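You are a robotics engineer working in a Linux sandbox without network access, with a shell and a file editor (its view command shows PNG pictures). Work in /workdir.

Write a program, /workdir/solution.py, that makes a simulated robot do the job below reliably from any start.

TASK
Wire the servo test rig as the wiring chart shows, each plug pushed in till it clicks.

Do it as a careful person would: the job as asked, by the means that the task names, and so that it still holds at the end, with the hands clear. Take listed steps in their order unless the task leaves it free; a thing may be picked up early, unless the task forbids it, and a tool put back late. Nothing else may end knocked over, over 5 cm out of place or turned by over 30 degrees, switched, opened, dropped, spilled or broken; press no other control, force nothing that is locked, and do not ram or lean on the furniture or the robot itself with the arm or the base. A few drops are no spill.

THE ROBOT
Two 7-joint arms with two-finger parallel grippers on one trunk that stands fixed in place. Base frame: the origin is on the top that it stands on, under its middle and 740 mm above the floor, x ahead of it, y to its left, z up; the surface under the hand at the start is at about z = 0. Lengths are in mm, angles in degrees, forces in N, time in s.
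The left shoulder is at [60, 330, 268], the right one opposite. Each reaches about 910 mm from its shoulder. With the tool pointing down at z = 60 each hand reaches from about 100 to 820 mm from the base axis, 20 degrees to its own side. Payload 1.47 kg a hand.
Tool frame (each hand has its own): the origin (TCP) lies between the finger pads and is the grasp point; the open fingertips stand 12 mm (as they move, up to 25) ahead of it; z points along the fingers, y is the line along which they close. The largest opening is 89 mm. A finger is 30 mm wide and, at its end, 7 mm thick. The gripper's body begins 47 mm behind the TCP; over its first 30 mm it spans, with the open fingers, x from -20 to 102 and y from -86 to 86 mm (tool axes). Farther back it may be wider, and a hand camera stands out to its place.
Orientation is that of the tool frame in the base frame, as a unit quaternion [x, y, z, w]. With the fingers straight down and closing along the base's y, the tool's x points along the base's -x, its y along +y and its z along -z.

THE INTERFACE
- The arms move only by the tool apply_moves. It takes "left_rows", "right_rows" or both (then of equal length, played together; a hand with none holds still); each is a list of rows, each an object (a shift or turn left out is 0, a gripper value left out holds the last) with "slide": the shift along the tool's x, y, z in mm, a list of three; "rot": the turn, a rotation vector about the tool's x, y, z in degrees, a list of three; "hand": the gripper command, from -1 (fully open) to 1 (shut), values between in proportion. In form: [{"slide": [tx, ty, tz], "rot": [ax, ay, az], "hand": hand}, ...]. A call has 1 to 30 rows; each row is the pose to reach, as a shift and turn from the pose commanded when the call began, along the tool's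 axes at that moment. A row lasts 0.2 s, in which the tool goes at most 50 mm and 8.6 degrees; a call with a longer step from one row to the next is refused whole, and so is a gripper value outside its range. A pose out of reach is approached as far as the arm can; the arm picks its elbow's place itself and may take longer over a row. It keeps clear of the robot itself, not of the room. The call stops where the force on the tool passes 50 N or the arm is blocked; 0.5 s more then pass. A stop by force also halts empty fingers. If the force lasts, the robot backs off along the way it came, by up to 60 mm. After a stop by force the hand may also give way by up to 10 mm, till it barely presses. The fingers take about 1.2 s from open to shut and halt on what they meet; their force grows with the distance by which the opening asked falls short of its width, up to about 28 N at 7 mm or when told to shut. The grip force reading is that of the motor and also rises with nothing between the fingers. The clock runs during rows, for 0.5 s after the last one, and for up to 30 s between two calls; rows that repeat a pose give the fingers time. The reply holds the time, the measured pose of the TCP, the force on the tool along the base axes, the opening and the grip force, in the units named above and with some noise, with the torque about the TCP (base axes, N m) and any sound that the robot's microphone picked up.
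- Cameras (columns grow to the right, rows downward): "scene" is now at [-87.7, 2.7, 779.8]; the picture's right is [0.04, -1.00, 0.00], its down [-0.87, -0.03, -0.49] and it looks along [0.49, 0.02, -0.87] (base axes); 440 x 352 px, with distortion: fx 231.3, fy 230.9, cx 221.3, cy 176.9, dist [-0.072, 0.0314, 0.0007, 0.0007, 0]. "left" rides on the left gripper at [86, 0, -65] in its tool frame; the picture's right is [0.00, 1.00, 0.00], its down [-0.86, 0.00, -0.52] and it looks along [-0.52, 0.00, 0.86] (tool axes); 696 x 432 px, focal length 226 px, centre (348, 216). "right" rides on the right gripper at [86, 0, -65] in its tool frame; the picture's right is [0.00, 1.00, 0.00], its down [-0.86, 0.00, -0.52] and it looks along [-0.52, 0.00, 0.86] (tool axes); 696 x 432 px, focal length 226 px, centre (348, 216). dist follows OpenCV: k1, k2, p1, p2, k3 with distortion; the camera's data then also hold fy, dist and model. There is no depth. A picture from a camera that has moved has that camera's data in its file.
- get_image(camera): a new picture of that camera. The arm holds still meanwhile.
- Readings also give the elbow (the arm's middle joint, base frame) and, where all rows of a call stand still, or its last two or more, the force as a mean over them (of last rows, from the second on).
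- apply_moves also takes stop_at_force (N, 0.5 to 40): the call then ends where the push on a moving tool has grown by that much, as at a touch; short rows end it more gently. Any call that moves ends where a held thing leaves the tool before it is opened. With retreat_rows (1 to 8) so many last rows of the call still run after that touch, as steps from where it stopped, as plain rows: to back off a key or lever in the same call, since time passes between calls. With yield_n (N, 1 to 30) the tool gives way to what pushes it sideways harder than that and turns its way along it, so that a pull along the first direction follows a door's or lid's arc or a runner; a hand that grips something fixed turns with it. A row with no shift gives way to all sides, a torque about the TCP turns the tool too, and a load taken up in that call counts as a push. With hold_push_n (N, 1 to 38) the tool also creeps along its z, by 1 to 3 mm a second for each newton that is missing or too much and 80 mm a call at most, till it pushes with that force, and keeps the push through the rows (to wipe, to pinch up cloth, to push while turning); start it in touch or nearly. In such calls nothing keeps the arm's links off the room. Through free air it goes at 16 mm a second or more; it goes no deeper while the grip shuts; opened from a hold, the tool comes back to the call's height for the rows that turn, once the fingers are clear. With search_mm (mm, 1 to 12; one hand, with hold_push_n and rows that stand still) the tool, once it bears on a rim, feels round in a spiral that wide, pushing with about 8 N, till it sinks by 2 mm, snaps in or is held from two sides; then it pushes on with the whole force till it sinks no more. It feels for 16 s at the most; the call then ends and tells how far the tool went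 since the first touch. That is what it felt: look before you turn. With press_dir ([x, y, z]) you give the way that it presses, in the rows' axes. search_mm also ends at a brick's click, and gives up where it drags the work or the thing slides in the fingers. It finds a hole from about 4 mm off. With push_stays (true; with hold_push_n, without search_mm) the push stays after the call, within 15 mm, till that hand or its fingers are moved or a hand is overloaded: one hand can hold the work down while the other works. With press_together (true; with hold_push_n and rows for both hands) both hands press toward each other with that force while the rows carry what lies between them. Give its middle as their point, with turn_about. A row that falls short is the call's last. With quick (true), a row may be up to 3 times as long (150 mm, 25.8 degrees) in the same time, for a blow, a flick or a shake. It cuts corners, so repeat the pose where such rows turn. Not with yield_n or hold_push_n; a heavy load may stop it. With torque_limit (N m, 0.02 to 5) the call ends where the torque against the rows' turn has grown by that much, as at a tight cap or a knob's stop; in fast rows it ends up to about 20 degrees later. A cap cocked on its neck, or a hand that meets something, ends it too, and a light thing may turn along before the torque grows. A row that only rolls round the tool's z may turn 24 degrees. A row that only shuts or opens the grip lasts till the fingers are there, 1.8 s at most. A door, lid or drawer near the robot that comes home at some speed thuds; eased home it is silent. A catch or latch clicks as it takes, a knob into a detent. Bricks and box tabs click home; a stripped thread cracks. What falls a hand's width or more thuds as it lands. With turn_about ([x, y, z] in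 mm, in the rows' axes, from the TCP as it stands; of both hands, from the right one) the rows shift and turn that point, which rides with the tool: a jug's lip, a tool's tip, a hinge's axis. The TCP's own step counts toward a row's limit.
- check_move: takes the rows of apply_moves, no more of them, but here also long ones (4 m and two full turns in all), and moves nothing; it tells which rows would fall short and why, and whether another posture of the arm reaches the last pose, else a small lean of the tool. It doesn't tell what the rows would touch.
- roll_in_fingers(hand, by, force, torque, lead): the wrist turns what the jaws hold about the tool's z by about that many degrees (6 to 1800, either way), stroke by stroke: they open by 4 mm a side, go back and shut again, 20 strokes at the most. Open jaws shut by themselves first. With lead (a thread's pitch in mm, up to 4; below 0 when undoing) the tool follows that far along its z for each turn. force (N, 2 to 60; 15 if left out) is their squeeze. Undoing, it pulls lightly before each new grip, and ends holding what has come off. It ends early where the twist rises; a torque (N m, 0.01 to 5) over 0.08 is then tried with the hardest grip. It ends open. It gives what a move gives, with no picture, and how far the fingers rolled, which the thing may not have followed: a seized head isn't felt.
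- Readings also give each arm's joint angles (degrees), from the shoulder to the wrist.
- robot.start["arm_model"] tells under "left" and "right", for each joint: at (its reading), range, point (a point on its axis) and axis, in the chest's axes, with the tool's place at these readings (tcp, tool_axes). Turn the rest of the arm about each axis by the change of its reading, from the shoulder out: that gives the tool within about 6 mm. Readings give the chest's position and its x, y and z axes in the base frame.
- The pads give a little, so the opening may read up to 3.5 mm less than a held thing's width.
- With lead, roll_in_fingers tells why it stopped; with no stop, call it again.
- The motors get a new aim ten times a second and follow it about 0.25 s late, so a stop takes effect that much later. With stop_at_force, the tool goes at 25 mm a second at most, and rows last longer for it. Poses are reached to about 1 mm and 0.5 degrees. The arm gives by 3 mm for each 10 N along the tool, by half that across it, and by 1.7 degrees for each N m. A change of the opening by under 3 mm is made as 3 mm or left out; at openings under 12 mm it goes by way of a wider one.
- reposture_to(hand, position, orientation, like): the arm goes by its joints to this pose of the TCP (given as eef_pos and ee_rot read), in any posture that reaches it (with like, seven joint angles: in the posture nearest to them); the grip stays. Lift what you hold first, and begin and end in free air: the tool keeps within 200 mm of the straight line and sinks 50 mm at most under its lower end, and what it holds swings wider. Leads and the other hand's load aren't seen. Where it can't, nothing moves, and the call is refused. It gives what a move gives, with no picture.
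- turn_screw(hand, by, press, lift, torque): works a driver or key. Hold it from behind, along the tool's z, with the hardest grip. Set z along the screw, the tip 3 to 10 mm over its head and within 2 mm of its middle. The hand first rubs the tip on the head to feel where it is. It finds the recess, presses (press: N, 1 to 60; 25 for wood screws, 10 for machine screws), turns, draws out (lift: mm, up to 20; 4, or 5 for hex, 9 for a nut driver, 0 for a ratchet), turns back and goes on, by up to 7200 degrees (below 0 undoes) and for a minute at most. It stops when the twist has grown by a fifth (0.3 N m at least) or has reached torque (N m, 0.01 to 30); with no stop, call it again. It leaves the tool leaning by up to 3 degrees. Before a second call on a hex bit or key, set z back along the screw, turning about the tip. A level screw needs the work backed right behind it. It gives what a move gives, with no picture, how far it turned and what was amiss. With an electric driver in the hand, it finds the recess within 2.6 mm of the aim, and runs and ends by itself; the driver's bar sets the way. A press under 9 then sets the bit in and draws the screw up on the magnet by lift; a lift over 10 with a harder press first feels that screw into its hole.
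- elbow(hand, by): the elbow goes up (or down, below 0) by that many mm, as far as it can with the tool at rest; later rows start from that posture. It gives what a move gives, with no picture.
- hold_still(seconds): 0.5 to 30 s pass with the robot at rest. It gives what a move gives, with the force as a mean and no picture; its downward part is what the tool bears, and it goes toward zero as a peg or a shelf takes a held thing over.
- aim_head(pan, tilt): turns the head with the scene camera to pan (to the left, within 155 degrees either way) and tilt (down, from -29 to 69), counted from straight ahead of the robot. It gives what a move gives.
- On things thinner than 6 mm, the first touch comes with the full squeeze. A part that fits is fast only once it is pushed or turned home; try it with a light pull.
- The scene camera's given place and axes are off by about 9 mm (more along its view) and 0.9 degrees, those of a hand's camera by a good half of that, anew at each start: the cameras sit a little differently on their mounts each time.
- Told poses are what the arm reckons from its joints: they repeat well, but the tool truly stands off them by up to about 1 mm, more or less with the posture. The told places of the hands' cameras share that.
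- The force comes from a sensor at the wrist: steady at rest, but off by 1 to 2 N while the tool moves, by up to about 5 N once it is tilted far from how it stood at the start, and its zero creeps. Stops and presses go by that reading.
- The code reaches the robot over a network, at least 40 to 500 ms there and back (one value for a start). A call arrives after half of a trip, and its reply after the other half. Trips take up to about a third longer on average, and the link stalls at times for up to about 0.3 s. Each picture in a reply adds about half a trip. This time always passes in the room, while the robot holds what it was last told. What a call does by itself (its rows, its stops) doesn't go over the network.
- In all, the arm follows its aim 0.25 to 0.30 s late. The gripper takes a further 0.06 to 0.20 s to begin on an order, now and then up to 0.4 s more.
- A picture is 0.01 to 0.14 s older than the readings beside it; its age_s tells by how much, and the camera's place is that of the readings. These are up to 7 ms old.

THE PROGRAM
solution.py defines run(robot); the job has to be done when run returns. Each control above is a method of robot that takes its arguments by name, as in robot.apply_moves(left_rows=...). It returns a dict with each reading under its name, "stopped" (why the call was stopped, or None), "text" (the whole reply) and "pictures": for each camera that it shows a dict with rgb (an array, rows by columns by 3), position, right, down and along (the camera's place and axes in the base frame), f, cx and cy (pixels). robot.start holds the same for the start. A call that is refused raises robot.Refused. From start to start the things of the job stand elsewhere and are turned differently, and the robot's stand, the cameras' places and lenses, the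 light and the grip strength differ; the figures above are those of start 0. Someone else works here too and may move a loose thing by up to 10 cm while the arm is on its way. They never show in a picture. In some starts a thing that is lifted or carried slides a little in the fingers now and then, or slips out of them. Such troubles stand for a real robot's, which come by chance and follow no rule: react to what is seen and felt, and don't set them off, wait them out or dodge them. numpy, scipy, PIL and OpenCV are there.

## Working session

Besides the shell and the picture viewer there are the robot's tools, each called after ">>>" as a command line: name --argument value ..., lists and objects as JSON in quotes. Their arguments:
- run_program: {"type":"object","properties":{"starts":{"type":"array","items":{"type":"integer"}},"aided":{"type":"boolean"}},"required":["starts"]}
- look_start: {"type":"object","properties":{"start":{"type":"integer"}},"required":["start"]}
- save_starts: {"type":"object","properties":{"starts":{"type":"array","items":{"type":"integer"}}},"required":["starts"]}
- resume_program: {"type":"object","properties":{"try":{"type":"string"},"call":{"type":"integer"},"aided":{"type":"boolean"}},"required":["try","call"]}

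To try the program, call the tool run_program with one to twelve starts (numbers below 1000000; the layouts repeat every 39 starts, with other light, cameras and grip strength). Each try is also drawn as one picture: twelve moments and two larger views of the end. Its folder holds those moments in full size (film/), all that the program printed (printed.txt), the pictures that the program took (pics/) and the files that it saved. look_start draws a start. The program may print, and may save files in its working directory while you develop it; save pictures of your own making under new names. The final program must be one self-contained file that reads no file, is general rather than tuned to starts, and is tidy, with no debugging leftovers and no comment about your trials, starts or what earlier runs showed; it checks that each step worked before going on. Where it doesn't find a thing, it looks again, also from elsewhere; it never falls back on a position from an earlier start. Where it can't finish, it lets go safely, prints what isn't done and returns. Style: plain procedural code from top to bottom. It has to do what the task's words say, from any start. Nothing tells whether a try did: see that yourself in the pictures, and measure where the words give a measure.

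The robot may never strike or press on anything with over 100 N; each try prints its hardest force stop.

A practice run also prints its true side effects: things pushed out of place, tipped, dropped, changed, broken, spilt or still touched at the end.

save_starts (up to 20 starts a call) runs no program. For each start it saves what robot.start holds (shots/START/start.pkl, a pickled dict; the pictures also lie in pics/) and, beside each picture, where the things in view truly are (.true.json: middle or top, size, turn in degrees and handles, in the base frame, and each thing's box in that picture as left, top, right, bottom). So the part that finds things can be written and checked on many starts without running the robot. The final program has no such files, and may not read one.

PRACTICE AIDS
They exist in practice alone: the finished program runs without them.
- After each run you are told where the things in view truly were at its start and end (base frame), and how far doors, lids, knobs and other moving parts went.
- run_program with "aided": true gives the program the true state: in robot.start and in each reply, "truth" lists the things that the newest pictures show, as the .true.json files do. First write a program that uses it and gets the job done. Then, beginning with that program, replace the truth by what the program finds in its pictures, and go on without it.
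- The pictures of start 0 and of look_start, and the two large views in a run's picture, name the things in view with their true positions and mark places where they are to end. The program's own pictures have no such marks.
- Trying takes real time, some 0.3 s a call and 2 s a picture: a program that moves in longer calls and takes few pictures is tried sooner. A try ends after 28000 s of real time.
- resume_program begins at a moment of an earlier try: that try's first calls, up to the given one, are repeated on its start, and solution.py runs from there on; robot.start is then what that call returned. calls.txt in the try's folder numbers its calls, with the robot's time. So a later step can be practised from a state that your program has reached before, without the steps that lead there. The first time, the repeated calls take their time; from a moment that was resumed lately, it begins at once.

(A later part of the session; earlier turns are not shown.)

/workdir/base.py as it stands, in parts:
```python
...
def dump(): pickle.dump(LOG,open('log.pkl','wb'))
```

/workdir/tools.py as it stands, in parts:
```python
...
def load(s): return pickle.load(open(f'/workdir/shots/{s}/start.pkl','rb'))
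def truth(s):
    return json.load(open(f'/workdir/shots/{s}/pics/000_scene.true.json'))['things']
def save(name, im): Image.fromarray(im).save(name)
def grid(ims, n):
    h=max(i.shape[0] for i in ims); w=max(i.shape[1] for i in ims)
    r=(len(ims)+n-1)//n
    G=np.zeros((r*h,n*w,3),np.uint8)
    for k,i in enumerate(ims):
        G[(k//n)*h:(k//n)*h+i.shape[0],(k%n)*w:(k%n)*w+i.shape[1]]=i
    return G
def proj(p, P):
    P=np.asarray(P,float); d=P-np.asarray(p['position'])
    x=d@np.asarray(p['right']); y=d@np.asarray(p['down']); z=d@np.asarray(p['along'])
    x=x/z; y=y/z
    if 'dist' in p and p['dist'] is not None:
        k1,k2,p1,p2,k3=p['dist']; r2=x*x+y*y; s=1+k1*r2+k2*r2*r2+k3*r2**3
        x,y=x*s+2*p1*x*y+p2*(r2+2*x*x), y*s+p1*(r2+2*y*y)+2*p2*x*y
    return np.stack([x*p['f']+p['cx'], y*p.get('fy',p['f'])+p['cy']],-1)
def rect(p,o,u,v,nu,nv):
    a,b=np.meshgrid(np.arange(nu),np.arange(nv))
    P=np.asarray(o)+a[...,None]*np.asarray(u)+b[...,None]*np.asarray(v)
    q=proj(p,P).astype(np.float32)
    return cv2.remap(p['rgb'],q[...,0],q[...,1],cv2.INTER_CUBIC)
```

>>> run_program --starts '[0,3,12,14,20,31]' --aided true

```text
start 0: the program ran to its end; ended at 134 s after 135 calls; force stops 0; side effects: none; picture: runs/005_start0/film.png
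truly, at the start (base frame, mm): power lead middle [257.0, 71.0, 3.0]; power plug middle [363.0, 88.0, 7.0], turned -103.0 degrees; power plug middle [345.0, 10.0, 7.0], turned -103.0 degrees; bus lead middle [233.0, 224.0, 4.0]; bus plug middle [343.0, 212.0, 8.0], turned -119.0 degrees; bus plug middle [301.0, 143.0, 7.0], turned -117.0 degrees; camera lead middle [216.0, -237.0, 3.0]; camera plug middle [291.0, -160.0, 7.0], turned -66.0 degrees; camera plug middle [323.0, -234.0, 7.0], turned -66.0 degrees; power lead middle [228.0, 240.0, 5.0]; power plug middle [262.0, 333.0, 7.0], turned -50.0 degrees; power plug middle [344.0, 275.0, 7.0], turned -60.0 degrees; bus lead middle [290.0, -72.0, 3.0]; bus plug middle [394.0, -42.0, 7.0], turned -96.0 degrees; bus plug middle [387.0, -122.0, 7.0], turned -96.0 degrees; wiring chart middle [625.0, 50.0, 133.0], turned -90.0 degrees
truly, at the end (base frame, mm): power lead middle [257.0, 71.0, 3.0]; power plug middle [363.0, 88.0, 7.0], turned -103.0 degrees; power plug middle [345.0, 10.0, 7.0], turned -103.0 degrees; bus lead middle [233.0, 224.0, 4.0]; bus plug middle [343.0, 212.0, 8.0], turned -119.0 degrees; bus plug middle [301.0, 143.0, 7.0], turned -117.0 degrees; camera lead middle [216.0, -237.0, 3.0]; camera plug middle [291.0, -160.0, 7.0], turned -66.0 degrees; camera plug middle [323.0, -234.0, 7.0], turned -66.0 degrees; power lead middle [228.0, 240.0, 5.0]; power plug middle [262.0, 333.0, 7.0], turned -50.0 degrees; power plug middle [344.0, 275.0, 7.0], turned -60.0 degrees; bus lead middle [290.0, -72.0, 3.0]; bus plug middle [394.0, -42.0, 7.0], turned -96.0 degrees; bus plug middle [387.0, -122.0, 7.0], turned -96.0 degrees
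[0.6, -0.4, 0.1] w 88.8 t 80.1 None [] real 1.2
    settle [0.  0.  0.1]
move right [400. -30. 110.] -> [400.2, -30.0, 110.4] F [0.4, -0.4, -0.2] w 88.8 t 82.8 None [] real 0.9
    settle [0.  0.2 0. ]
move right [ 400. -110.  110.] -> [400.2, -110.1, 109.5] F [0.6, -0.7, 0.2] w 88.8 t 85.5 None [] real 1.1
    settle [0.  0.3 0. ]
move right [ 400. -190.  110.] -> [400.5, -190.2, 109.9] F [0.5, -0.5, 0.3] w 88.8 t 88.2 None [] real 1.0
    settle [0.1 0.1 0.1]
move right [ 390. -190.  110.] -> [390.2, -190.2, 110.4] F [0.8, -0.4, -0.3] w 88.8 t 91.3 None [] real 1.3
    settle [0.1 0.  0. ]
move right [390. -90. 110.] -> [389.7, -89.7, 110.3] F [0.6, -0.5, -0.2] w 88.8 t 94.2 None [] real 1.6
    settle [-0.1  0.2  0. ]
move right [390. -10. 110.] -> [390.2, -10.3, 109.5] F [0.2, -0.3, 0.4] w 88.8 t 96.9 None [] real 1.0
    settle [ 0.  -0.2  0.1]
move right [390. -10. 110.] -> [390.2, -9.9, 110.8] F [0.6, -0.6, 0.1] w 88.8 t 100.6 None [] real 1.8
    settle [-0.4  0.   0. ]
move right [390. -90. 110.] -> [389.8, -90.5, 109.6] F [0.1, -0.1, -0.4] w 88.8 t 103.2 None [] real 1.2
    settle [0.1 0.2 0.1]
move right [ 390. -190.  110.] -> [390.1, -189.9, 110.5] F [0.2, -0.6, -0.3] w 88.8 t 106.1 None [] real 1.0
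    settle [-0.2  0.2  0.1]
move right [ 395. -190.   60.] -> [395.5, -190.5, 59.7] F [-0.1, -0.3, -0.1] w 88.8 t 109.4 None [] real 1.4
    settle [-0.1  0.   0. ]
move right [ 395. -110.   60.] -> [394.4, -109.3, 60.1] F [-0.1, -0.2, -0.1] w 88.8 t 112.1 None [] real 1.0
    settle [-0.1 -0.1  0. ]
move right [395. -30.  60.] -> [394.6, -30.0, 60.6] F [-0.4, -0.1, -0.2] w 88.8 t 114.8 None [] real 1.0
    settle [-0.1 -0.2 -0.1]
move right [395.  50.  60.] -> [395.5, 49.9, 59.5] F [-0.2, 0.1, -0.3] w 88.8 t 117.4 None [] real 0.9
    settle [ 0.  -0.2  0.1]
move right [350.  50. 120.] -> [349.8, 50.1, 121.1] F [0.1, -0.2, -0.2] w 88.8 t 120.1 None [] real 0.9
    settle [ 0.2  0.  -0.1]
move right [ 350. -110.  120.] -> [350.0, -110.0, 120.0] F [0.0, 0.2, -0.3] w 88.8 t 123.2 None [] real 1.3
    settle [0.1 0.1 0. ]
move right [ 330. -280.  220.] -> [329.6, -279.9, 219.9] F [-0.1, 0.1, -0.2] w 88.8 t 126.5 None [] real 1.9
move right [ 330. -280.  220.] -> [330.3, -279.9, 220.6] F [-0.2, -0.2, -0.5] w 31.5 t 129.0 None [] real 1.3
move right [ 330. -280.  220.] -> [329.8, -280.0, 220.1] F [-0.4, -0.1, 0.1] w 17.7 t 131.6 None [] real 1.4
move right [ 330. -280.  220.] -> [329.8, -280.0, 220.1] F [-0.4, -0.2, -0.1] w 0.0 t 134.2 None [] real 1.6

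start 3: the program ran to its end; ended at 159 s after 135 calls; force stops 0; side effects: none; picture: runs/005_start3/film.png
truly, at the start (base frame, mm): power lead middle [260.0, 91.0, 4.0]; power plug middle [357.0, 137.0, 7.0], turned -87.0 degrees; power plug middle [361.0, 57.0, 7.0], turned -87.0 degrees; bus lead middle [199.0, 29.0, 3.0]; bus plug middle [289.0, 89.0, 7.0], turned -78.0 degrees; bus plug middle [306.0, 10.0, 7.0], turned -78.0 degrees; camera lead middle [208.0, -210.0, 3.0]; camera plug middle [313.0, -193.0, 7.0], turned -103.0 degrees; camera plug middle [295.0, -271.0, 7.0], turned -103.0 degrees; power lead middle [238.0, 299.0, 3.0]; power plug middle [343.0, 320.0, 7.0], turned -101.0 degrees; power plug middle [327.0, 241.0, 7.0], turned -101.0 degrees; bus lead middle [295.0, -77.0, 3.0]; bus plug middle [391.0, -27.0, 7.0], turned -84.0 degrees; bus plug middle [399.0, -107.0, 7.0], turned -84.0 degrees; wiring chart middle [620.0, -4.0, 133.0], turned -92.0 degrees
truly, at the end (base frame, mm): power lead middle [260.0, 91.0, 4.0]; power plug middle [357.0, 137.0, 7.0], turned -87.0 degrees; power plug middle [361.0, 57.0, 7.0], turned -87.0 degrees; bus lead middle [199.0, 29.0, 3.0]; bus plug middle [289.0, 89.0, 7.0], turned -78.0 degrees; bus plug middle [306.0, 10.0, 7.0], turned -78.0 degrees; camera lead middle [208.0, -210.0, 3.0]; camera plug middle [313.0, -193.0, 7.0], turned -103.0 degrees; camera plug middle [295.0, -271.0, 7.0], turned -103.0 degrees; power lead middle [238.0, 299.0, 3.0]; power plug middle [343.0, 320.0, 7.0], turned -101.0 degrees; power plug middle [327.0, 241.0, 7.0], turned -101.0 degrees; bus lead middle [295.0, -77.0, 3.0]; bus plug middle [391.0, -27.0, 7.0], turned -84.0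 degrees; bus plug middle [399.0, -107.0, 7.0], turned -84.0 degrees
3.9, 109.8] F [0.3, -0.5, -0.3] w 88.8 t 94.7 None [] real 1.6
    settle [0. 0. 0.]
move right [400. -84. 110.] -> [399.9, -83.7, 110.6] F [0.6, -0.1, 0.1] w 88.8 t 97.9 None [] real 1.1
    settle [0. 0. 0.]
move right [ 400. -164.  110.] -> [400.3, -163.8, 109.7] F [0.9, -0.1, 0.2] w 88.8 t 101.1 None [] real 1.2
    settle [ 0.1 -0.2  0. ]
move right [ 400. -244.  110.] -> [400.5, -244.0, 110.0] F [0.6, 0.2, -0.3] w 88.8 t 104.4 None [] real 1.1
    settle [-0.1  0.2  0. ]
move right [ 390. -244.  110.] -> [390.1, -244.5, 109.8] F [0.3, 0.0, -0.5] w 88.8 t 108.1 None [] real 1.3
    settle [0. 0. 0.]
move right [ 390. -144.  110.] -> [389.4, -143.8, 109.9] F [0.6, -0.3, 0.0] w 88.8 t 111.5 None [] real 1.6
    settle [-0.1  0.2  0. ]
move right [390. -64. 110.] -> [390.1, -64.0, 109.6] F [0.8, -0.2, -0.1] w 88.8 t 114.7 None [] real 1.1
    settle [ 0.1 -0.3  0. ]
move right [390. -64. 110.] -> [389.6, -63.8, 110.0] F [0.4, 0.0, 0.1] w 88.8 t 119.0 None [] real 1.7
    settle [0.  0.1 0.1]
move right [ 390. -144.  110.] -> [389.5, -144.2, 110.6] F [0.5, 0.0, 0.1] w 88.8 t 122.2 None [] real 1.2
    settle [ 0.9 -0.1 -0.3]
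move right [ 390. -244.  110.] -> [389.7, -244.1, 110.2] F [0.3, -0.4, -0.4] w 88.8 t 125.6 None [] real 1.3
    settle [-0.1  0.  -0.1]
move right [ 395. -244.   60.] -> [395.5, -244.5, 59.7] F [0.2, -0.3, 0.0] w 88.8 t 129.5 None [] real 1.5
    settle [-0.1  0.   0. ]
move right [ 395. -164.   60.] -> [394.3, -163.5, 60.2] F [0.5, -0.3, 0.1] w 88.8 t 132.7 None [] real 1.3
    settle [-0.1 -0.2 -0.1]
move right [395. -84.  60.] -> [394.9, -84.2, 59.1] F [0.2, -0.2, 0.0] w 88.8 t 135.9 None [] real 1.3
    settle [-0.1 -0.2 -0.1]
move right [395.  -4.  60.] -> [394.9, -3.5, 60.7] F [0.3, -0.4, 0.0] w 88.8 t 139.2 None [] real 1.1
    settle [0.1 0.1 0. ]
move right [350.  -4. 120.] -> [350.3, -4.3, 120.0] F [0.5, -0.4, -0.2] w 88.8 t 142.4 None [] real 1.1
    settle [0.1 0.1 0.1]
move right [ 350. -164.  120.] -> [349.6, -164.4, 120.6] F [0.3, 0.0, -0.3] w 88.8 t 146.1 None [] real 1.5
    settle [0.1 0.1 0. ]
move right [ 330. -334.  220.] -> [329.7, -334.0, 220.1] F [0.5, 0.0, -0.2] w 88.8 t 149.9 None [] real 1.5
move right [ 330. -334.  220.] -> [329.7, -334.0, 220.0] F [0.4, 0.2, -0.4] w 31.1 t 152.9 None [] real 1.8
move right [ 330. -334.  220.] -> [329.6, -334.0, 219.9] F [0.8, 0.2, 0.3] w 17.9 t 155.8 None [] real 1.4
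move right [ 330. -334.  220.] -> [330.6, -333.8, 219.7] F [0.3, 0.0, 0.1] w 0.0 t 158.7 None [] real 1.5

start 12: the program ran to its end; ended at 141 s after 135 calls; force stops 0; side effects: none; picture: runs/005_start12/film.png
truly, at the start (base frame, mm): power lead middle [266.0, 19.0, 3.0]; power plug middle [372.0, 38.0, 7.0], turned -102.0 degrees; power plug middle [355.0, -40.0, 7.0], turned -102.0 degrees; bus lead middle [283.0, 164.0, 3.0]; bus plug middle [391.0, 179.0, 7.0], turned -104.0 degrees; bus plug middle [372.0, 101.0, 7.0], turned -104.0 degrees; camera lead middle [230.0, -278.0, 3.0]; camera plug middle [329.0, -239.0, 7.0], turned -91.0 degrees; camera plug middle [328.0, -319.0, 7.0], turned -91.0 degrees; power lead middle [236.0, 301.0, 3.0]; power plug middle [343.0, 300.0, 7.0], turned -113.0 degrees; power plug middle [312.0, 226.0, 7.0], turned -113.0 degrees; bus lead middle [281.0, -119.0, 3.0]; bus plug middle [387.0, -93.0, 7.0], turned -98.0 degrees; bus plug middle [375.0, -173.0, 7.0], turned -98.0 degrees; wiring chart middle [625.0, 0.0, 133.0], turned -90.0 degrees
truly, at the end (base frame, mm): power lead middle [266.0, 19.0, 3.0]; power plug middle [372.0, 38.0, 7.0], turned -102.0 degrees; power plug middle [355.0, -40.0, 7.0], turned -102.0 degrees; bus lead middle [283.0, 164.0, 3.0]; bus plug middle [391.0, 179.0, 7.0], turned -104.0 degrees; bus plug middle [372.0, 101.0, 7.0], turned -104.0 degrees; camera lead middle [230.0, -278.0, 3.0]; camera plug middle [329.0, -239.0, 7.0], turned -91.0 degrees; camera plug middle [328.0, -319.0, 7.0], turned -91.0 degrees; power lead middle [236.0, 301.0, 3.0]; power plug middle [343.0, 300.0, 7.0], turned -113.0 degrees; power plug middle [312.0, 226.0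, 7.0], turned -113.0 degrees; bus lead middle [281.0, -119.0, 3.0]; bus plug middle [387.0, -93.0, 7.0], turned -98.0 degrees; bus plug middle [375.0, -173.0, 7.0], turned -98.0 degrees
.1, 110.4] F [0.5, 0.0, -0.4] w 88.9 t 84.4 None [] real 1.3
    settle [0.  0.1 0.1]
move right [400. -80. 110.] -> [400.1, -80.6, 109.4] F [0.3, 0.1, -0.4] w 88.9 t 87.2 None [] real 1.1
    settle [0.  0.2 0. ]
move right [ 400. -160.  110.] -> [400.1, -160.1, 109.8] F [0.4, -0.4, -0.6] w 88.9 t 90.1 None [] real 1.0
    settle [-0.1  0.2  0.1]
move right [ 400. -240.  110.] -> [400.1, -239.9, 110.1] F [0.6, 0.6, -0.8] w 88.9 t 92.9 None [] real 1.0
    settle [0.1 0.2 0. ]
move right [ 390. -240.  110.] -> [389.7, -240.1, 110.4] F [0.3, -0.1, -0.2] w 88.9 t 96.2 None [] real 1.1
    settle [-0.1  0.  -0.1]
move right [ 390. -140.  110.] -> [390.3, -140.0, 110.4] F [0.2, 0.1, -0.2] w 88.9 t 99.2 None [] real 1.1
    settle [-0.1 -0.1  0. ]
move right [390. -60. 110.] -> [390.5, -59.8, 109.5] F [-0.1, 0.0, -0.5] w 88.9 t 102.0 None [] real 1.2
    settle [ 0.  -0.2  0. ]
move right [390. -60. 110.] -> [389.2, -60.2, 110.2] F [0.2, -0.1, -0.4] w 88.9 t 105.9 None [] real 1.4
    settle [0.1 0.1 0.1]
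move right [ 390. -140.  110.] -> [390.1, -140.1, 109.8] F [0.1, 0.0, 0.2] w 88.9 t 108.7 None [] real 1.0
    settle [0.1 0.1 0. ]
move right [ 390. -240.  110.] -> [390.1, -240.5, 110.4] F [0.2, -0.4, -0.1] w 88.9 t 111.7 None [] real 1.4
    settle [0.1 0.  0. ]
move right [ 395. -240.   60.] -> [395.0, -239.7, 60.2] F [0.3, 0.3, -0.3] w 88.9 t 115.0 None [] real 1.2
    settle [0.  0.1 0.1]
move right [ 395. -160.   60.] -> [395.4, -160.3, 59.8] F [-0.3, -0.2, -0.3] w 88.9 t 117.8 None [] real 1.0
    settle [-0.1 -0.1 -0.1]
move right [395. -80.  60.] -> [395.3, -79.5, 60.6] F [0.2, -0.2, -0.2] w 88.9 t 120.7 None [] real 1.0
    settle [-0.1 -0.3 -0.1]
move right [395.   0.  60.] -> [394.7, 0.1, 60.2] F [0.0, 0.1, 0.1] w 88.9 t 123.5 None [] real 1.0
    settle [ 0.  -0.1  0. ]
move right [350.   0. 120.] -> [350.3, -0.5, 119.7] F [0.6, 0.4, -0.3] w 88.9 t 126.4 None [] real 1.0
    settle [0.1 0.2 0. ]
move right [ 350. -160.  120.] -> [351.0, -159.1, 120.4] F [0.2, 0.5, 0.3] w 88.9 t 129.6 None [] real 1.2
    settle [0.  0.1 0. ]
move right [ 330. -330.  220.] -> [330.0, -330.3, 219.9] F [0.2, 0.3, -0.1] w 88.9 t 133.1 None [] real 1.5
move right [ 330. -330.  220.] -> [330.2, -330.2, 219.8] F [0.4, 0.5, -0.1] w 30.8 t 135.8 None [] real 1.4
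move right [ 330. -330.  220.] -> [330.1, -330.3, 220.9] F [0.3, 0.4, 0.3] w 17.6 t 138.5 None [] real 1.3
move right [ 330. -330.  220.] -> [330.1, -329.3, 219.9] F [0.2, 0.1, 0.4] w 0.0 t 141.2 None [] real 1.5

start 14: the program ran to its end; ended at 136 s after 135 calls; force stops 0; side effects: none; picture: runs/005_start14/film.png
truly, at the start (base frame, mm): power lead middle [247.0, 185.0, 3.0]; power plug middle [342.0, 232.0, 7.0], turned -86.0 degrees; power plug middle [348.0, 152.0, 7.0], turned -86.0 degrees; bus lead middle [190.0, 160.0, 4.0]; bus plug middle [291.0, 194.0, 7.0], turned -95.0 degrees; bus plug middle [290.0, 113.0, 7.0], turned -94.0 degrees; camera lead middle [243.0, -184.0, 4.0]; camera plug middle [336.0, -132.0, 8.0], turned -84.0 degrees; camera plug middle [347.0, -210.0, 7.0], turned -83.0 degrees; power lead middle [271.0, 349.0, 3.0]; power plug middle [344.0, 427.0, 7.0], turned -65.0 degrees; power plug middle [377.0, 354.0, 7.0], turned -65.0 degrees; bus lead middle [249.0, -99.0, 4.0]; bus plug middle [310.0, -9.0, 7.0], turned -56.0 degrees; bus plug middle [355.0, -75.0, 7.0], turned -56.0 degrees; wiring chart middle [625.0, 100.0, 133.0], turned -90.0 degrees
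truly, at the end (base frame, mm): power lead middle [247.0, 185.0, 3.0]; power plug middle [342.0, 232.0, 7.0], turned -86.0 degrees; power plug middle [348.0, 152.0, 7.0], turned -86.0 degrees; bus lead middle [190.0, 160.0, 4.0]; bus plug middle [291.0, 194.0, 7.0], turned -95.0 degrees; bus plug middle [290.0, 113.0, 7.0], turned -94.0 degrees; camera lead middle [243.0, -184.0, 4.0]; camera plug middle [336.0, -132.0, 8.0], turned -84.0 degrees; camera plug middle [347.0, -210.0, 7.0], turned -83.0 degrees; power lead middle [271.0, 349.0, 3.0]; power plug middle [344.0, 427.0, 7.0], turned -65.0 degrees; power plug middle [377.0, 354.0, 7.0], turned -65.0 degrees; bus lead middle [249.0, -99.0, 4.0]; bus plug middle [310.0, -9.0, 7.0], turned -56.0 degrees; bus plug middle [355.0, -75.0, 7.0], turned -56.0 degrees
ht [400. 100. 110.] -> [400.4, 99.4, 110.5] F [0.5, 0.3, 0.1] w 88.9 t 79.8 None [] real 1.0
    settle [0.  0.1 0.2]
move right [400.  20. 110.] -> [399.2, 20.4, 109.6] F [0.4, 0.0, 0.2] w 88.9 t 82.5 None [] real 0.9
    settle [ 0.2 -0.2  0. ]
move right [400. -60. 110.] -> [400.3, -60.6, 109.4] F [0.2, 0.4, 0.0] w 88.9 t 85.3 None [] real 1.1
    settle [0.1 0.2 0.1]
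move right [ 400. -140.  110.] -> [399.9, -139.5, 110.4] F [0.3, 0.3, 0.1] w 88.9 t 88.3 None [] real 1.0
    settle [ 0.1 -0.1  0. ]
move right [ 390. -140.  110.] -> [389.6, -139.5, 110.5] F [0.3, 0.1, 0.0] w 88.9 t 91.4 None [] real 1.1
    settle [0.1 0.  0. ]
move right [390. -40. 110.] -> [389.9, -40.2, 110.1] F [0.1, 0.1, -0.2] w 88.9 t 94.4 None [] real 1.0
    settle [ 0.  -0.2  0. ]
move right [390.  40. 110.] -> [389.8, 39.8, 109.2] F [0.4, 0.3, 0.3] w 88.9 t 97.2 None [] real 0.9
    settle [ 0.2 -0.2  0.1]
move right [390.  40. 110.] -> [389.5, 40.5, 109.8] F [0.7, 0.0, -0.1] w 88.9 t 100.9 None [] real 1.6
    settle [0.2 0.1 0.1]
move right [390. -40. 110.] -> [389.7, -40.2, 109.7] F [0.3, 0.3, -0.1] w 88.9 t 103.7 None [] real 1.0
    settle [0.  0.2 0. ]
move right [ 390. -140.  110.] -> [390.4, -140.2, 110.0] F [0.5, -0.1, -0.3] w 88.9 t 106.6 None [] real 1.0
    settle [ 0.1 -0.1  0. ]
move right [ 395. -140.   60.] -> [394.8, -140.4, 60.5] F [0.1, 0.1, 0.0] w 88.9 t 109.8 None [] real 1.2
    settle [0. 0. 0.]
move right [395. -60.  60.] -> [395.0, -59.0, 59.5] F [0.1, 0.2, -0.1] w 88.9 t 112.5 None [] real 1.0
    settle [ 0.  -0.3  0. ]
move right [395.  20.  60.] -> [394.9, 20.3, 60.4] F [0.4, -0.1, -0.2] w 88.9 t 115.3 None [] real 0.9
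    settle [ 0.  -0.2  0. ]
move right [395. 100.  60.] -> [395.0, 100.1, 59.7] F [0.4, 0.0, -0.1] w 88.9 t 118.1 None [] real 0.9
    settle [ 0.  -0.2  0. ]
move right [350. 100. 120.] -> [349.9, 99.7, 119.7] F [0.3, 0.0, 0.1] w 88.9 t 120.8 None [] real 1.0
    settle [0.1 0.1 0. ]
move right [350. -60. 120.] -> [349.5, -59.9, 119.9] F [0.3, 0.2, 0.0] w 88.9 t 124.0 None [] real 1.3
    settle [0.1 0.2 0. ]
move right [ 330. -230.  220.] -> [330.1, -229.8, 220.4] F [-0.5, 0.0, -0.1] w 88.9 t 127.4 None [] real 1.4
move right [ 330. -230.  220.] -> [330.2, -229.8, 220.4] F [0.1, 0.1, -0.1] w 31.2 t 130.0 None [] real 1.3
move right [ 330. -230.  220.] -> [330.2, -229.8, 220.4] F [0.0, 0.1, -0.1] w 17.2 t 132.7 None [] real 1.4
move right [ 330. -230.  220.] -> [329.3, -230.4, 219.2] F [0.0, 0.0, 0.1] w 0.0 t 135.3 None [] real 2.0

start 20: the program ran to its end; ended at 203 s after 135 calls; force stops 0; side effects: none; picture: runs/005_start20/film.png
truly, at the start (base frame, mm): power lead middle [297.0, 76.0, 5.0]; power plug middle [400.0, 101.0, 7.0], turned -99.0 degrees; power plug middle [387.0, 22.0, 7.0], turned -99.0 degrees; bus lead middle [264.0, 169.0, 3.0]; bus plug middle [357.0, 225.0, 7.0], turned -82.0 degrees; bus plug middle [370.0, 146.0, 7.0], turned -80.0 degrees; camera lead middle [277.0, -264.0, 3.0]; camera plug middle [340.0, -178.0, 7.0], turned -59.0 degrees; camera plug middle [382.0, -247.0, 7.0], turned -59.0 degrees; power lead middle [170.0, 207.0, 4.0]; power plug middle [253.0, 275.0, 7.0], turned -73.0 degrees; power plug middle [276.0, 199.0, 8.0], turned -73.0 degrees; bus lead middle [176.0, 53.0, 3.0]; bus plug middle [285.0, 49.0, 7.0], turned -114.0 degrees; bus plug middle [253.0, -24.0, 7.0], turned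 -114.0 degrees; wiring chart middle [632.0, 58.0, 133.0], turned -90.0 degrees
truly, at the end (base frame, mm): power lead middle [297.0, 76.0, 5.0]; power plug middle [400.0, 101.0, 7.0], turned -99.0 degrees; power plug middle [387.0, 22.0, 7.0], turned -99.0 degrees; bus lead middle [264.0, 169.0, 3.0]; bus plug middle [357.0, 225.0, 7.0], turned -82.0 degrees; bus plug middle [370.0, 146.0, 7.0], turned -80.0 degrees; camera lead middle [277.0, -264.0, 3.0]; camera plug middle [340.0, -178.0, 7.0], turned -59.0 degrees; camera plug middle [382.0, -247.0, 7.0], turned -59.0 degrees; power lead middle [170.0, 207.0, 4.0]; power plug middle [253.0, 275.0, 7.0], turned -73.0 degrees; power plug middle [276.0, 199.0, 8.0], turned -73.0 degrees; bus lead middle [176.0, 53.0, 3.0]; bus plug middle [285.0, 49.0, 7.0], turned -114.0 degrees; bus plug middle [253.0, -24.0, 7.0], turned -114.0 degrees
, -0.7, 0.1] w 88.9 t 120.8 None [] real 1.7
    settle [-0.4 -0.1 -0.4]
move right [400. -22. 110.] -> [399.7, -21.9, 109.3] F [0.2, -0.5, -0.1] w 88.9 t 125.0 None [] real 1.2
    settle [0.  0.2 0. ]
move right [ 400. -102.  110.] -> [399.9, -102.4, 109.7] F [0.4, -0.5, -0.3] w 88.9 t 129.2 None [] real 1.3
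    settle [0.2 0.3 0.2]
move right [ 400. -182.  110.] -> [399.8, -182.5, 110.4] F [0.4, -0.5, 0.0] w 88.9 t 133.4 None [] real 1.3
    settle [0.1 0.2 0. ]
move right [ 390. -182.  110.] -> [390.4, -181.9, 110.5] F [0.4, -0.1, -0.2] w 88.9 t 138.0 None [] real 1.9
    settle [ 0.  -0.1 -0.1]
move right [390. -82. 110.] -> [390.3, -81.1, 109.1] F [0.4, -0.2, -0.2] w 88.9 t 142.3 None [] real 1.3
    settle [ 0.  -0.1  0.1]
move right [390.  -2. 110.] -> [390.1, -2.0, 109.8] F [0.5, 0.1, -0.3] w 88.9 t 146.4 None [] real 1.2
    settle [ 0.1 -0.1  0. ]
move right [390.  -2. 110.] -> [390.1, -2.2, 110.0] F [-0.1, -0.3, -0.2] w 88.9 t 151.7 None [] real 1.6
    settle [0. 0. 0.]
move right [390. -82. 110.] -> [389.6, -82.1, 110.2] F [-0.3, -0.5, -0.2] w 88.9 t 155.8 None [] real 1.1
    settle [ 0.1 -0.1 -0.1]
move right [ 390. -182.  110.] -> [389.8, -181.4, 110.3] F [-0.1, -0.3, -0.2] w 88.9 t 160.2 None [] real 1.4
    settle [0.1 0.  0. ]
move right [ 395. -182.   60.] -> [395.3, -182.4, 60.5] F [-0.4, 0.3, -0.1] w 88.9 t 164.8 None [] real 1.5
    settle [-0.1  0.  -0.1]
move right [ 395. -102.   60.] -> [394.8, -102.0, 59.8] F [-0.4, 0.2, -0.3] w 88.9 t 169.0 None [] real 1.1
    settle [ 0.  -0.1  0. ]
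move right [395. -22.  60.] -> [395.0, -21.7, 60.1] F [-0.3, 0.2, -0.4] w 88.9 t 173.6 None [] real 1.4
    settle [ 0.1 -0.1  0.1]
move right [395.  58.  60.] -> [394.1, 57.7, 59.7] F [-0.2, 0.0, -0.4] w 88.9 t 177.7 None [] real 1.1
    settle [ 0.  -0.3  0. ]
move right [350.  58. 120.] -> [350.6, 57.7, 120.6] F [-0.2, 0.3, -0.4] w 88.9 t 181.8 None [] real 1.2
    settle [0.1 0.1 0.1]
move right [ 350. -102.  120.] -> [349.2, -101.9, 119.5] F [-0.4, 0.1, -0.1] w 88.9 t 186.4 None [] real 1.3
    settle [0.1 0.1 0. ]
move right [ 330. -272.  220.] -> [330.2, -272.3, 220.1] F [-0.1, 0.2, -0.5] w 88.9 t 191.4 None [] real 1.8
move right [ 330. -272.  220.] -> [330.3, -271.6, 220.0] F [-0.1, 0.3, -0.4] w 31.6 t 195.2 None [] real 1.8
move right [ 330. -272.  220.] -> [330.3, -271.5, 220.0] F [-0.1, 0.3, -0.4] w 17.6 t 198.8 None [] real 1.6
move right [ 330. -272.  220.] -> [330.6, -272.6, 219.9] F [-0.1, 0.3, -0.3] w 0.0 t 202.4 None [] real 1.8

start 31: the program ran to its end; ended at 137 s after 135 calls; force stops 0; side effects: none; picture: runs/005_start31/film.png
truly, at the start (base frame, mm): power lead middle [275.0, -23.0, 3.0]; power plug middle [360.0, 41.0, 7.0], turned -75.0 degrees; power plug middle [381.0, -36.0, 7.0], turned -75.0 degrees; bus lead middle [221.0, 134.0, 3.0]; bus plug middle [326.0, 162.0, 7.0], turned -97.0 degrees; bus plug middle [316.0, 82.0, 7.0], turned -97.0 degrees; camera lead middle [208.0, -229.0, 3.0]; camera plug middle [310.0, -196.0, 7.0], turned -94.0 degrees; camera plug middle [304.0, -276.0, 7.0], turned -94.0 degrees; power lead middle [294.0, 212.0, 3.0]; power plug middle [387.0, 255.0, 7.0], turned -82.0 degrees; power plug middle [398.0, 175.0, 7.0], turned -82.0 degrees; bus lead middle [295.0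, -142.0, 3.0]; bus plug middle [398.0, -120.0, 7.0], turned -96.0 degrees; bus plug middle [390.0, -200.0, 7.0], turned -96.0 degrees; wiring chart middle [630.0, 16.0, 133.0], turned -89.0 degrees
truly, at the end (base frame, mm): power lead middle [275.0, -23.0, 3.0]; power plug middle [360.0, 41.0, 7.0], turned -75.0 degrees; power plug middle [381.0, -36.0, 7.0], turned -75.0 degrees; bus lead middle [221.0, 134.0, 3.0]; bus plug middle [326.0, 162.0, 7.0], turned -97.0 degrees; bus plug middle [316.0, 82.0, 7.0], turned -97.0 degrees; camera lead middle [208.0, -229.0, 3.0]; camera plug middle [310.0, -196.0, 7.0], turned -94.0 degrees; camera plug middle [304.0, -276.0, 7.0], turned -94.0 degrees; power lead middle [294.0, 212.0, 3.0]; power plug middle [387.0, 255.0, 7.0], turned -82.0 degrees; power plug middle [398.0, 175.0, 7.0], turned -82.0 degrees; bus lead middle [295.0, -142.0, 3.0]; bus plug middle [398.0, -120.0, 7.0], turned -96.0 degrees; bus plug middle [390.0, -200.0, 7.0], turned -96.0 degrees
.5, -0.4] w 88.8 t 81.4 None [] real 1.3
    settle [-0.1 -0.1 -0.1]
move right [400. -64. 110.] -> [399.3, -63.5, 109.6] F [-0.5, 0.5, -0.4] w 88.8 t 84.2 None [] real 1.0
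    settle [0.  0.3 0.1]
move right [ 400. -144.  110.] -> [399.5, -144.9, 110.6] F [-0.8, 0.2, -0.3] w 88.8 t 86.8 None [] real 1.0
    settle [0.1 0.2 0.1]
move right [ 400. -224.  110.] -> [401.0, -224.2, 109.8] F [-0.7, 0.2, -0.1] w 88.8 t 89.5 None [] real 1.5
    settle [0.  0.2 0. ]
move right [ 390. -224.  110.] -> [389.7, -223.9, 110.6] F [-0.1, 0.2, -0.3] w 88.8 t 92.7 None [] real 1.4
    settle [ 0.  -0.1 -0.1]
move right [ 390. -124.  110.] -> [389.9, -123.6, 108.9] F [-0.5, 0.5, -0.4] w 88.8 t 95.6 None [] real 1.3
    settle [ 0.  -0.2  0. ]
move right [390. -44. 110.] -> [389.7, -43.1, 110.8] F [-0.7, 0.1, 0.0] w 88.8 t 98.3 None [] real 0.9
    settle [ 0.  -0.3  0. ]
move right [390. -44. 110.] -> [389.9, -44.3, 109.6] F [-0.2, 0.4, 0.0] w 88.8 t 102.0 None [] real 1.6
    settle [ 0.  -0.1  0. ]
move right [ 390. -124.  110.] -> [389.8, -124.2, 109.4] F [-0.2, 0.3, 0.1] w 88.8 t 104.7 None [] real 1.1
    settle [0.2 0.2 0. ]
move right [ 390. -224.  110.] -> [390.3, -224.1, 110.8] F [-0.3, 0.3, -0.2] w 88.8 t 107.7 None [] real 1.1
    settle [-0.1  0.  -0.1]
move right [ 395. -224.   60.] -> [395.1, -223.9, 59.8] F [-0.4, 0.1, 0.1] w 88.8 t 110.9 None [] real 1.3
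    settle [-0.1  0.   0. ]
move right [ 395. -144.   60.] -> [395.0, -144.1, 60.2] F [0.0, -0.2, -0.3] w 88.8 t 113.7 None [] real 1.1
    settle [0.  0.1 0.1]
move right [395. -64.  60.] -> [395.1, -64.1, 59.0] F [-0.3, -0.2, -0.4] w 88.8 t 116.5 None [] real 1.1
    settle [-0.2 -0.1  0. ]
move right [395.  16.  60.] -> [394.4, 15.7, 60.0] F [-0.2, 0.1, -0.2] w 88.8 t 119.2 None [] real 1.0
    settle [0.1 0.  0. ]
move right [350.  16. 120.] -> [350.8, 16.3, 120.5] F [-0.3, 0.3, -0.4] w 88.8 t 122.0 None [] real 1.0
    settle [0.1 0.  0. ]
move right [ 350. -144.  120.] -> [349.5, -144.3, 119.5] F [-0.3, -0.4, -0.4] w 88.8 t 125.1 None [] real 1.3
    settle [0.1 0.2 0.2]
move right [ 330. -314.  220.] -> [329.3, -314.0, 219.9] F [-0.3, 0.0, -0.3] w 88.8 t 128.4 None [] real 1.4
move right [ 330. -314.  220.] -> [330.5, -314.1, 219.9] F [-0.1, -0.1, -0.2] w 30.8 t 131.0 None [] real 1.3
move right [ 330. -314.  220.] -> [330.5, -314.1, 219.9] F [-0.2, -0.1, -0.2] w 17.9 t 133.7 None [] real 1.9
move right [ 330. -314.  220.] -> [329.6, -314.0, 221.0] F [-0.2, -0.2, -0.4] w 0.0 t 136.3 None [] real 1.5
```

```bash
cd /workdir; cat > tmp/ba2.py <<'E'
import sys; sys.path.insert(0,'/workdir')
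from tools import *
from scipy.spatial.transform import Rotation as Rot
from scipy.optimize import least_squares
np.set_printoptions(suppress=True,linewidth=200,precision=2)
SY=np.array([275,195,150,75,27,-23,-103,-171,-215,-287.])
KIND=['r','r','r','r','f','b','f','b','b','b']
PX=4
def tmpl(kind,blur=0.45):
    n=16; w,h=11,9
    u,v=np.meshgrid((np.arange(2*w*n+1)-w*n)/n,(np.arange(2*h*n+1)-h*n)/n)
    if kind=='r': d=np.hypot(u,v)-3.05
    elif kind=='f': d=np.maximum(abs(u)-6.4,abs(v)-2.6)
    else: d=np.maximum(abs(u)-6.2,abs(v)-4.4)
    hole=(d<0).astype(np.float32); rim=((d>=0)&(d<0.9)).astype(np.float32)
    return [cv2.GaussianBlur(m,(0,0),blur*n)[::n//PX,::n//PX].copy() for m in (hole,rim)]
TM={k:tmpl(k) for k in 'rfb'}
def cam(l,m):
    p=l['pic']; R=np.stack([p['right'],p['down'],p['along']],1)
    u,_,vt=np.linalg.svd(R); R=u@vt
    R2=R@Rot.from_rotvec(m[3:],degrees=True).as_matrix()
    return dict(p,position=p['position']+R@m[:3],right=R2[:,0],down=R2[:,1],along=R2[:,2])
def detect(p,P,kind,rad):
    w,h=11+rad,9+rad
    c=proj(p,np.array([P+[0,a*13,b*10] for a in (-1,1) for b in (-1,1)]))
    if (P-p['position'])@p['along']<30 or c.min()<2 or c[:,0].max()>693 or c[:,1].max()>429: return None
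    im=rect(p,P+[0,w,h],[0,-1/PX,0],[0,0,-1/PX],2*w*PX+1,2*h*PX+1).astype(np.float32)
    g=im.mean(2)
    H,Rm=TM[kind]; A=np.stack([H.ravel()-H.mean(),Rm.ravel()-Rm.mean()],1); Q,Rr=np.linalg.qr(A)
    cs=[cv2.matchTemplate(g,Q[:,i].reshape(H.shape).astype(np.float32),cv2.TM_CCOEFF_NORMED) for i in (0,1)]
    co=np.einsum('ij,jab->iab',np.linalg.inv(Rr),np.array(cs))
    sc=(cs[0]**2+cs[1]**2)*(co[1]>co[0])
    j,i=np.unravel_index(sc.argmax(),sc.shape)
    if not(0<i<sc.shape[1]-1 and 0<j<sc.shape[0]-1): return None
    di=0.5*(sc[j,i-1]-sc[j,i+1])/(sc[j,i-1]-2*sc[j,i]+sc[j,i+1]); dj=0.5*(sc[j-1,i]-sc[j+1,i])/(sc[j-1,i]-2*sc[j,i]+sc[j+1,i])
    Q=P+[0,rad-(i+di)/PX,rad-(j+dj)/PX]
    return proj(p,Q),sc[j,i]
def solve(Ls,y0):
    m=np.zeros(6); P=np.stack([np.full(10,443.),SY+y0,np.full(10,35.)],1); P0=P.copy()
    for rad in (14,6,3):
        obs=[]
        for a,l in enumerate(Ls):
            p=cam(l,m)
            for k in range(10):
                if abs(P[k,1]-p['position'][1])>150: continue
                d=detect(p,P[k],KIND[k],rad)
                if d and d[1]>0.5: obs.append((a,k,d[0],d[1]))
        ai=np.array([o[0] for o in obs]); ki=np.array([o[1] for o in obs]); uv=np.array([o[2] for o in obs])
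        def res(x):
            P=x[6:].reshape(10,3); r=np.zeros((len(obs),2))
            for a in set(ai): r[ai==a]=proj(cam(Ls[a],x[:6]),P[ki[ai==a]])-uv[ai==a]
            return np.r_[r.ravel(),(P-P0).ravel()*0.002]
        s=least_squares(res,np.r_[m,P.ravel()],loss='soft_l1',f_scale=0.3)
        m=s.x[:6]; P=s.x[6:].reshape(10,3)
    r=s.fun[:-30].reshape(-1,2)
    return m,P,obs,r
if __name__=='__main__':
  out={}
  for st in (0,3,12,14,20,31):
    L=pickle.load(open(f'runs/005_start{st}/log.pkl','rb'))
    y0=[t for t in truth(st) if 'chart' in t['name']][0]['centre'][1]
    for h in ('left','right'):
        Ls=[l for l in L if l['cam']==h and l['tag']=='cal']
        m,P,obs,r=solve(Ls,y0)
        seen=np.bincount([o[1] for o in obs],minlength=10)>=4
        mo=[]
        for l in Ls:
            R=Rot.from_quat(l['state'][h+'_ee_rot']).as_matrix(); mo.append(R.T@(l['pic']['position']-l['state'][h+'_eef_pos']))
        print(st,h,'m',m,'n',len(obs),'rms',np.sqrt((r**2).mean(0)),'med',np.median(abs(r)).round(2),'mount',np.mean(mo,0),np.std(mo,0))
        print('   x',P[seen,0],'\n   y',P[seen,1]-round(y0/50)*50,'\n   z',P[seen,2])
        out[st,h]=(m,P)
  pickle.dump(out,open('tmp/cal.pkl','wb'))
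E
time python3 tmp/ba2.py
```

```text
0 left m [-1.08 -6.87 -6.42 -0.28  0.13 -0.68] n 76 rms [0.22 0.3 ] med 0.14 mount [ 87.77   0.03 -64.94] [0.19 0.42 0.38]
   x [438.96 439.42 439.49 439.73 439.88 440.03] 
   y [278.8  195.33 147.5   74.74  24.82 -25.05] 
   z [35.65 35.32 35.33 35.15 34.98 34.99]
0 right m [ 3.2  -1.77 -4.27 -0.7   0.2  -0.35] n 74 rms [0.22 0.17] med 0.14 mount [ 86.79  -0.88 -65.36] [0.28 0.22 0.21]
   x [441.82 441.67 441.41 441.6  441.51 441.74 441.84] 
   y [ 145.45   22.2   -27.79 -101.82 -168.75 -212.71 -285.65] 
   z [36.76 36.76 36.82 36.73 36.71 36.59 36.57]
3 left m [ 5.65 -1.48  0.75  0.72 -0.36 -0.11] n 73 rms [0.14 0.14] med 0.08 mount [ 85.41   0.32 -64.45] [0.18 0.26 0.31]
   x [443.29 442.91 443.04 443.02 442.65 442.51] 
   y [278.15 194.15 146.2   73.17  23.14 -26.82] 
   z [36.4  36.45 36.28 36.13 36.2  36.17]
3 right m [-5.07 -1.34 -0.1  -0.07  0.3   0.17] n 72 rms [0.19 0.18] med 0.11 mount [ 85.95   0.68 -65.04] [0.25 0.18 0.17]
   x [440.9  442.19 442.48 442.46 442.49 442.69 442.57] 
   y [  72.99   23.71  -26.12 -100.06 -167.   -210.97 -283.89] 
   z [37.92 36.89 36.73 36.76 36.7  36.65 36.6 ]
12 left m [ 1.    0.02 12.8  -0.12 -0.13 -0.09] n 68 rms [0.2  0.19] med 0.12 mount [ 87.46   0.31 -64.9 ] [0.16 0.33 0.28]
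   x [441.48 441.29 441.33 441.47 441.32 441.15] 
   y [277.82 193.82 145.82  72.75  22.79 -27.21] 
   z [36.1  36.13 36.13 35.96 35.99 36.11]
12 right m [ 1.83  0.86  3.64  0.24 -0.    0.17] n 73 rms [0.15 0.15] med 0.1 mount [ 86.78  -0.62 -65.18] [0.17 0.19 0.18]
   x [442.3  442.36 442.58 442.57 442.67 442.7 ] 
   y [  22.18  -27.74 -101.75 -168.73 -212.7  -285.76] 
   z [36.49 36.44 36.36 36.32 36.35 36.34]
14 left m [7.1  0.62 3.68 0.27 0.33 0.18] n 65 rms [0.16 0.16] med 0.1 mount [ 86.33  -1.04 -64.69] [0.3  0.14 0.19]
   x [442.57 442.67 442.75 442.82 442.79] 
   y [276.22 192.23 144.19  71.18  21.09] 
   z [36.29 36.09 35.98 35.96 35.86]
14 right m [ 0.41  3.06 -9.74  0.35 -0.17 -0.14] n 73 rms [0.14 0.13] med 0.08 mount [ 85.61  -0.51 -64.94] [0.12 0.21 0.18]
   x [443.92 443.39 443.42 443.65 443.74 444.01 444.01] 
   y [  74.     23.79  -26.19 -100.22 -167.17 -211.18 -284.25] 
   z [36.6  36.86 36.95 36.87 36.75 36.6  36.71]
20 left m [-1.52  0.9  -3.48  0.53 -0.53  0.54] n 69 rms [0.2  0.18] med 0.14 mount [ 87.75   0.25 -64.94] [0.2  0.34 0.36]
   x [439.37 439.5  439.9  440.26 440.55 440.37] 
   y [279.23 195.62 147.77  75.    24.98 -24.8 ] 
   z [37.04 36.9  36.77 36.67 36.34 36.58]
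20 right m [ 4.02 -3.19  6.8  -0.    0.35 -0.63] n 52 rms [0.15 0.19] med 0.11 mount [ 86.91  -0.71 -65.33] [0.31 0.17 0.19]
   x [441.89 442.29 442.36 442.33 442.31] 
   y [  72.04 -101.83 -168.82 -212.8  -285.8 ] 
   z [37.23 36.82 36.64 36.77 36.71]
31 left m [0. 0. 0. 0. 0. 0.] n 0 rms [nan nan] med nan mount [ 86.85  -1.07 -64.85] [0.34 0.22 0.21]
   x [] 
   y [] 
   z []
31 right m [-3.28  2.08 -4.96  0.05 -0.18  0.42] n 49 rms [0.22 0.21] med 0.14 mount [ 85.84  -0.73 -64.97] [0.2  0.2  0.17]
   x [443.22 443.14 443.34 443.27] 
   y [-101.8  -168.73 -212.77 -285.83] 
   z [37.01 37.08 37.   37.05]/workdir/tmp/ba2.py:69: RuntimeWarning: Mean of empty slice.
  print(st,h,'m',m,'n',len(obs),'rms',np.sqrt((r**2).mean(0)),'med',np.median(abs(r)).round(2),'mount',np.mean(mo,0),np.std(mo,0))
numpy/_core/_methods.py:136: RuntimeWarning: invalid value encountered in divide
  ret = um.true_divide(
numpy/_core/fromnumeric.py:3860: RuntimeWarning: Mean of empty slice.
  return _methods._mean(a, axis=axis, dtype=dtype,
numpy/_core/_methods.py:144: RuntimeWarning: invalid value encountered in scalar divide
  ret = ret.dtype.type(ret / rcount)

real	0m20.893s
user	0m20.163s
sys	0m0.711s
```

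```bash
cd /workdir; cat > tmp/ba3.py <<'E'
import sys; sys.path.insert(0,'/workdir/tmp')
import ba2
from ba2 import *
a=np.radians(31.1)
NOM=np.array([[0,1,0],[-np.cos(a),0,-np.sin(a)],[-np.sin(a),0,np.cos(a)]]).T
def toolR(l):
    p=l['pic']; R=np.stack([p['right'],p['down'],p['along']],1)
    u,_,vt=np.linalg.svd(R); return u@vt@NOM.T
def cam(l,m):
    p=l['pic']; Rt=l.setdefault('Rt',None)
    if Rt is None: Rt=l['Rt']=toolR(l)
    R2=Rt@Rot.from_rotvec(m[3:],degrees=True).as_matrix()@NOM
    return dict(p,position=np.array(l['state'][l['cam']+'_eef_pos'])+Rt@(m[:3]+[86,0,-65]),right=R2[:,0],down=R2[:,1],along=R2[:,2])
def toolcam(l,m):
    R2=Rot.from_rotvec(m[3:],degrees=True).as_matrix()@NOM
    return dict(l['pic'],position=(m[:3]+[86,0,-65]),right=R2[:,0],down=R2[:,1],along=R2[:,2])
ba2.cam=cam
ba2.SY[:]=[278,194,146,73,23,-27,-101,-168,-212,-285]
if __name__=='__main__':
  out={}; ims=[]; ang=[]
  for st in (0,3,12,14,20,31):
    L=pickle.load(open(f'runs/005_start{st}/log.pkl','rb'))
    y0=round([t for t in truth(st) if 'chart' in t['name']][0]['centre'][1]/50)*50
    for h in ('left','right'):
        Ls=[l for l in L if l['cam']==h and l['tag']=='cal']
        m,P,obs,r=solve(Ls,y0)
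        seen=np.bincount([o[1] for o in obs],minlength=10)>=4
        ang+=[Rot.from_matrix(Rot.from_quat(l['state'][h+'_ee_rot']).as_matrix().T@toolR(l)).as_rotvec(degrees=True) for l in Ls]
        print(st,h,'m',m,'n',len(obs),'rms',np.sqrt((r**2).mean(0)),'med',np.median(abs(r)).round(2),'mean',(P-np.stack([np.full(10,443.),ba2.SY+y0,np.full(10,36.)],1))[seen].mean(0))
        out[st,h]=(m,P)
        l=[l for l in L if l['cam']==h and l['tag']=='grip'][1]
        im=rect(toolcam(l,m),[15,30,-40],[0,-1/6,0],[0,0,1/6],360,420)
        im=np.clip(im.astype(float)*2,0,255).astype(np.uint8)
        w=l['state'][h+'_gripper_width']
        for y in (0,w/2,-w/2): cv2.line(im,(int((30-y)*6),0),(int((30-y)*6),420),(0,255,0))
        for z in (0,20,25): cv2.line(im,(0,(40+z)*6),(360,(40+z)*6),(0,255,0))
        ims.append(im)
  print(np.mean(ang,0),np.std(ang,0))
  pickle.dump(out,open('tmp/cal.pkl','wb'))
  save('tmp/a.png',grid(ims,4))
E
time python3 tmp/ba3.py
```

```text
0 left m [ 9.61 -1.57 -1.53  0.29 -0.26 -0.66] n 76 rms [0.23 0.2 ] med 0.13 mean [-1.88  1.07 -0.79]
0 right m [ 4.12  3.26 -2.55  0.05 -0.64 -0.45] n 74 rms [0.15 0.19] med 0.1 mean [-0.73  0.39  0.04]
3 left m [1.17 5.74 1.74 0.4  0.8  0.1 ] n 73 rms [0.13 0.14] med 0.1 mean [-1.24 -0.31  0.03]
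3 right m [ 1.51 -4.96  0.79 -0.29 -0.03 -0.04] n 72 rms [0.14 0.17] med 0.1 mean [-0.91  0.2   0.36]
12 left m [-6.29  1.58 11.19  0.18 -0.12  0.02] n 68 rms [0.12 0.1 ] med 0.06 mean [-0.49 -0.2   0.01]
12 right m [-2.3   1.65  2.8  -0.11  0.23  0.17] n 73 rms [0.22 0.21] med 0.12 mean [ 0.06 -0.38  0.  ]
14 left m [-1.93  7.08  3.23 -0.37  0.25  0.  ] n 75 rms [0.14 0.14] med 0.09 mean [-0.3 -0.7 -0.2]
14 right m [ 2.5   0.1  -9.72  0.25  0.31  0.  ] n 73 rms [0.16 0.13] med 0.09 mean [0.39 1.03 0.52]
20 left m [ 1.38 -1.96 -3.14  0.18  0.62  0.67] n 69 rms [0.14 0.17] med 0.1 mean [-1.78  1.24  0.63]
20 right m [-0.31  4.15  8.03  0.01  0.02 -0.76] n 77 rms [0.14 0.19] med 0.12 mean [-0.15  0.16 -0.06]
31 left m [ 0.24  2.35 -3.51 -0.17 -0.05 -0.03] n 65 rms [0.33 0.22] med 0.14 mean [0.02 0.93 2.52]
31 right m [ 0.9  -3.31 -5.17 -0.05  0.1   0.44] n 77 rms [0.19 0.17] med 0.11 mean [-0.23 -0.07  0.51]
[ 0.01 -0.03  0.  ] [0.05 0.07 0.08]
real	0m17.645s
user	0m17.635s
sys	0m0.232s
```

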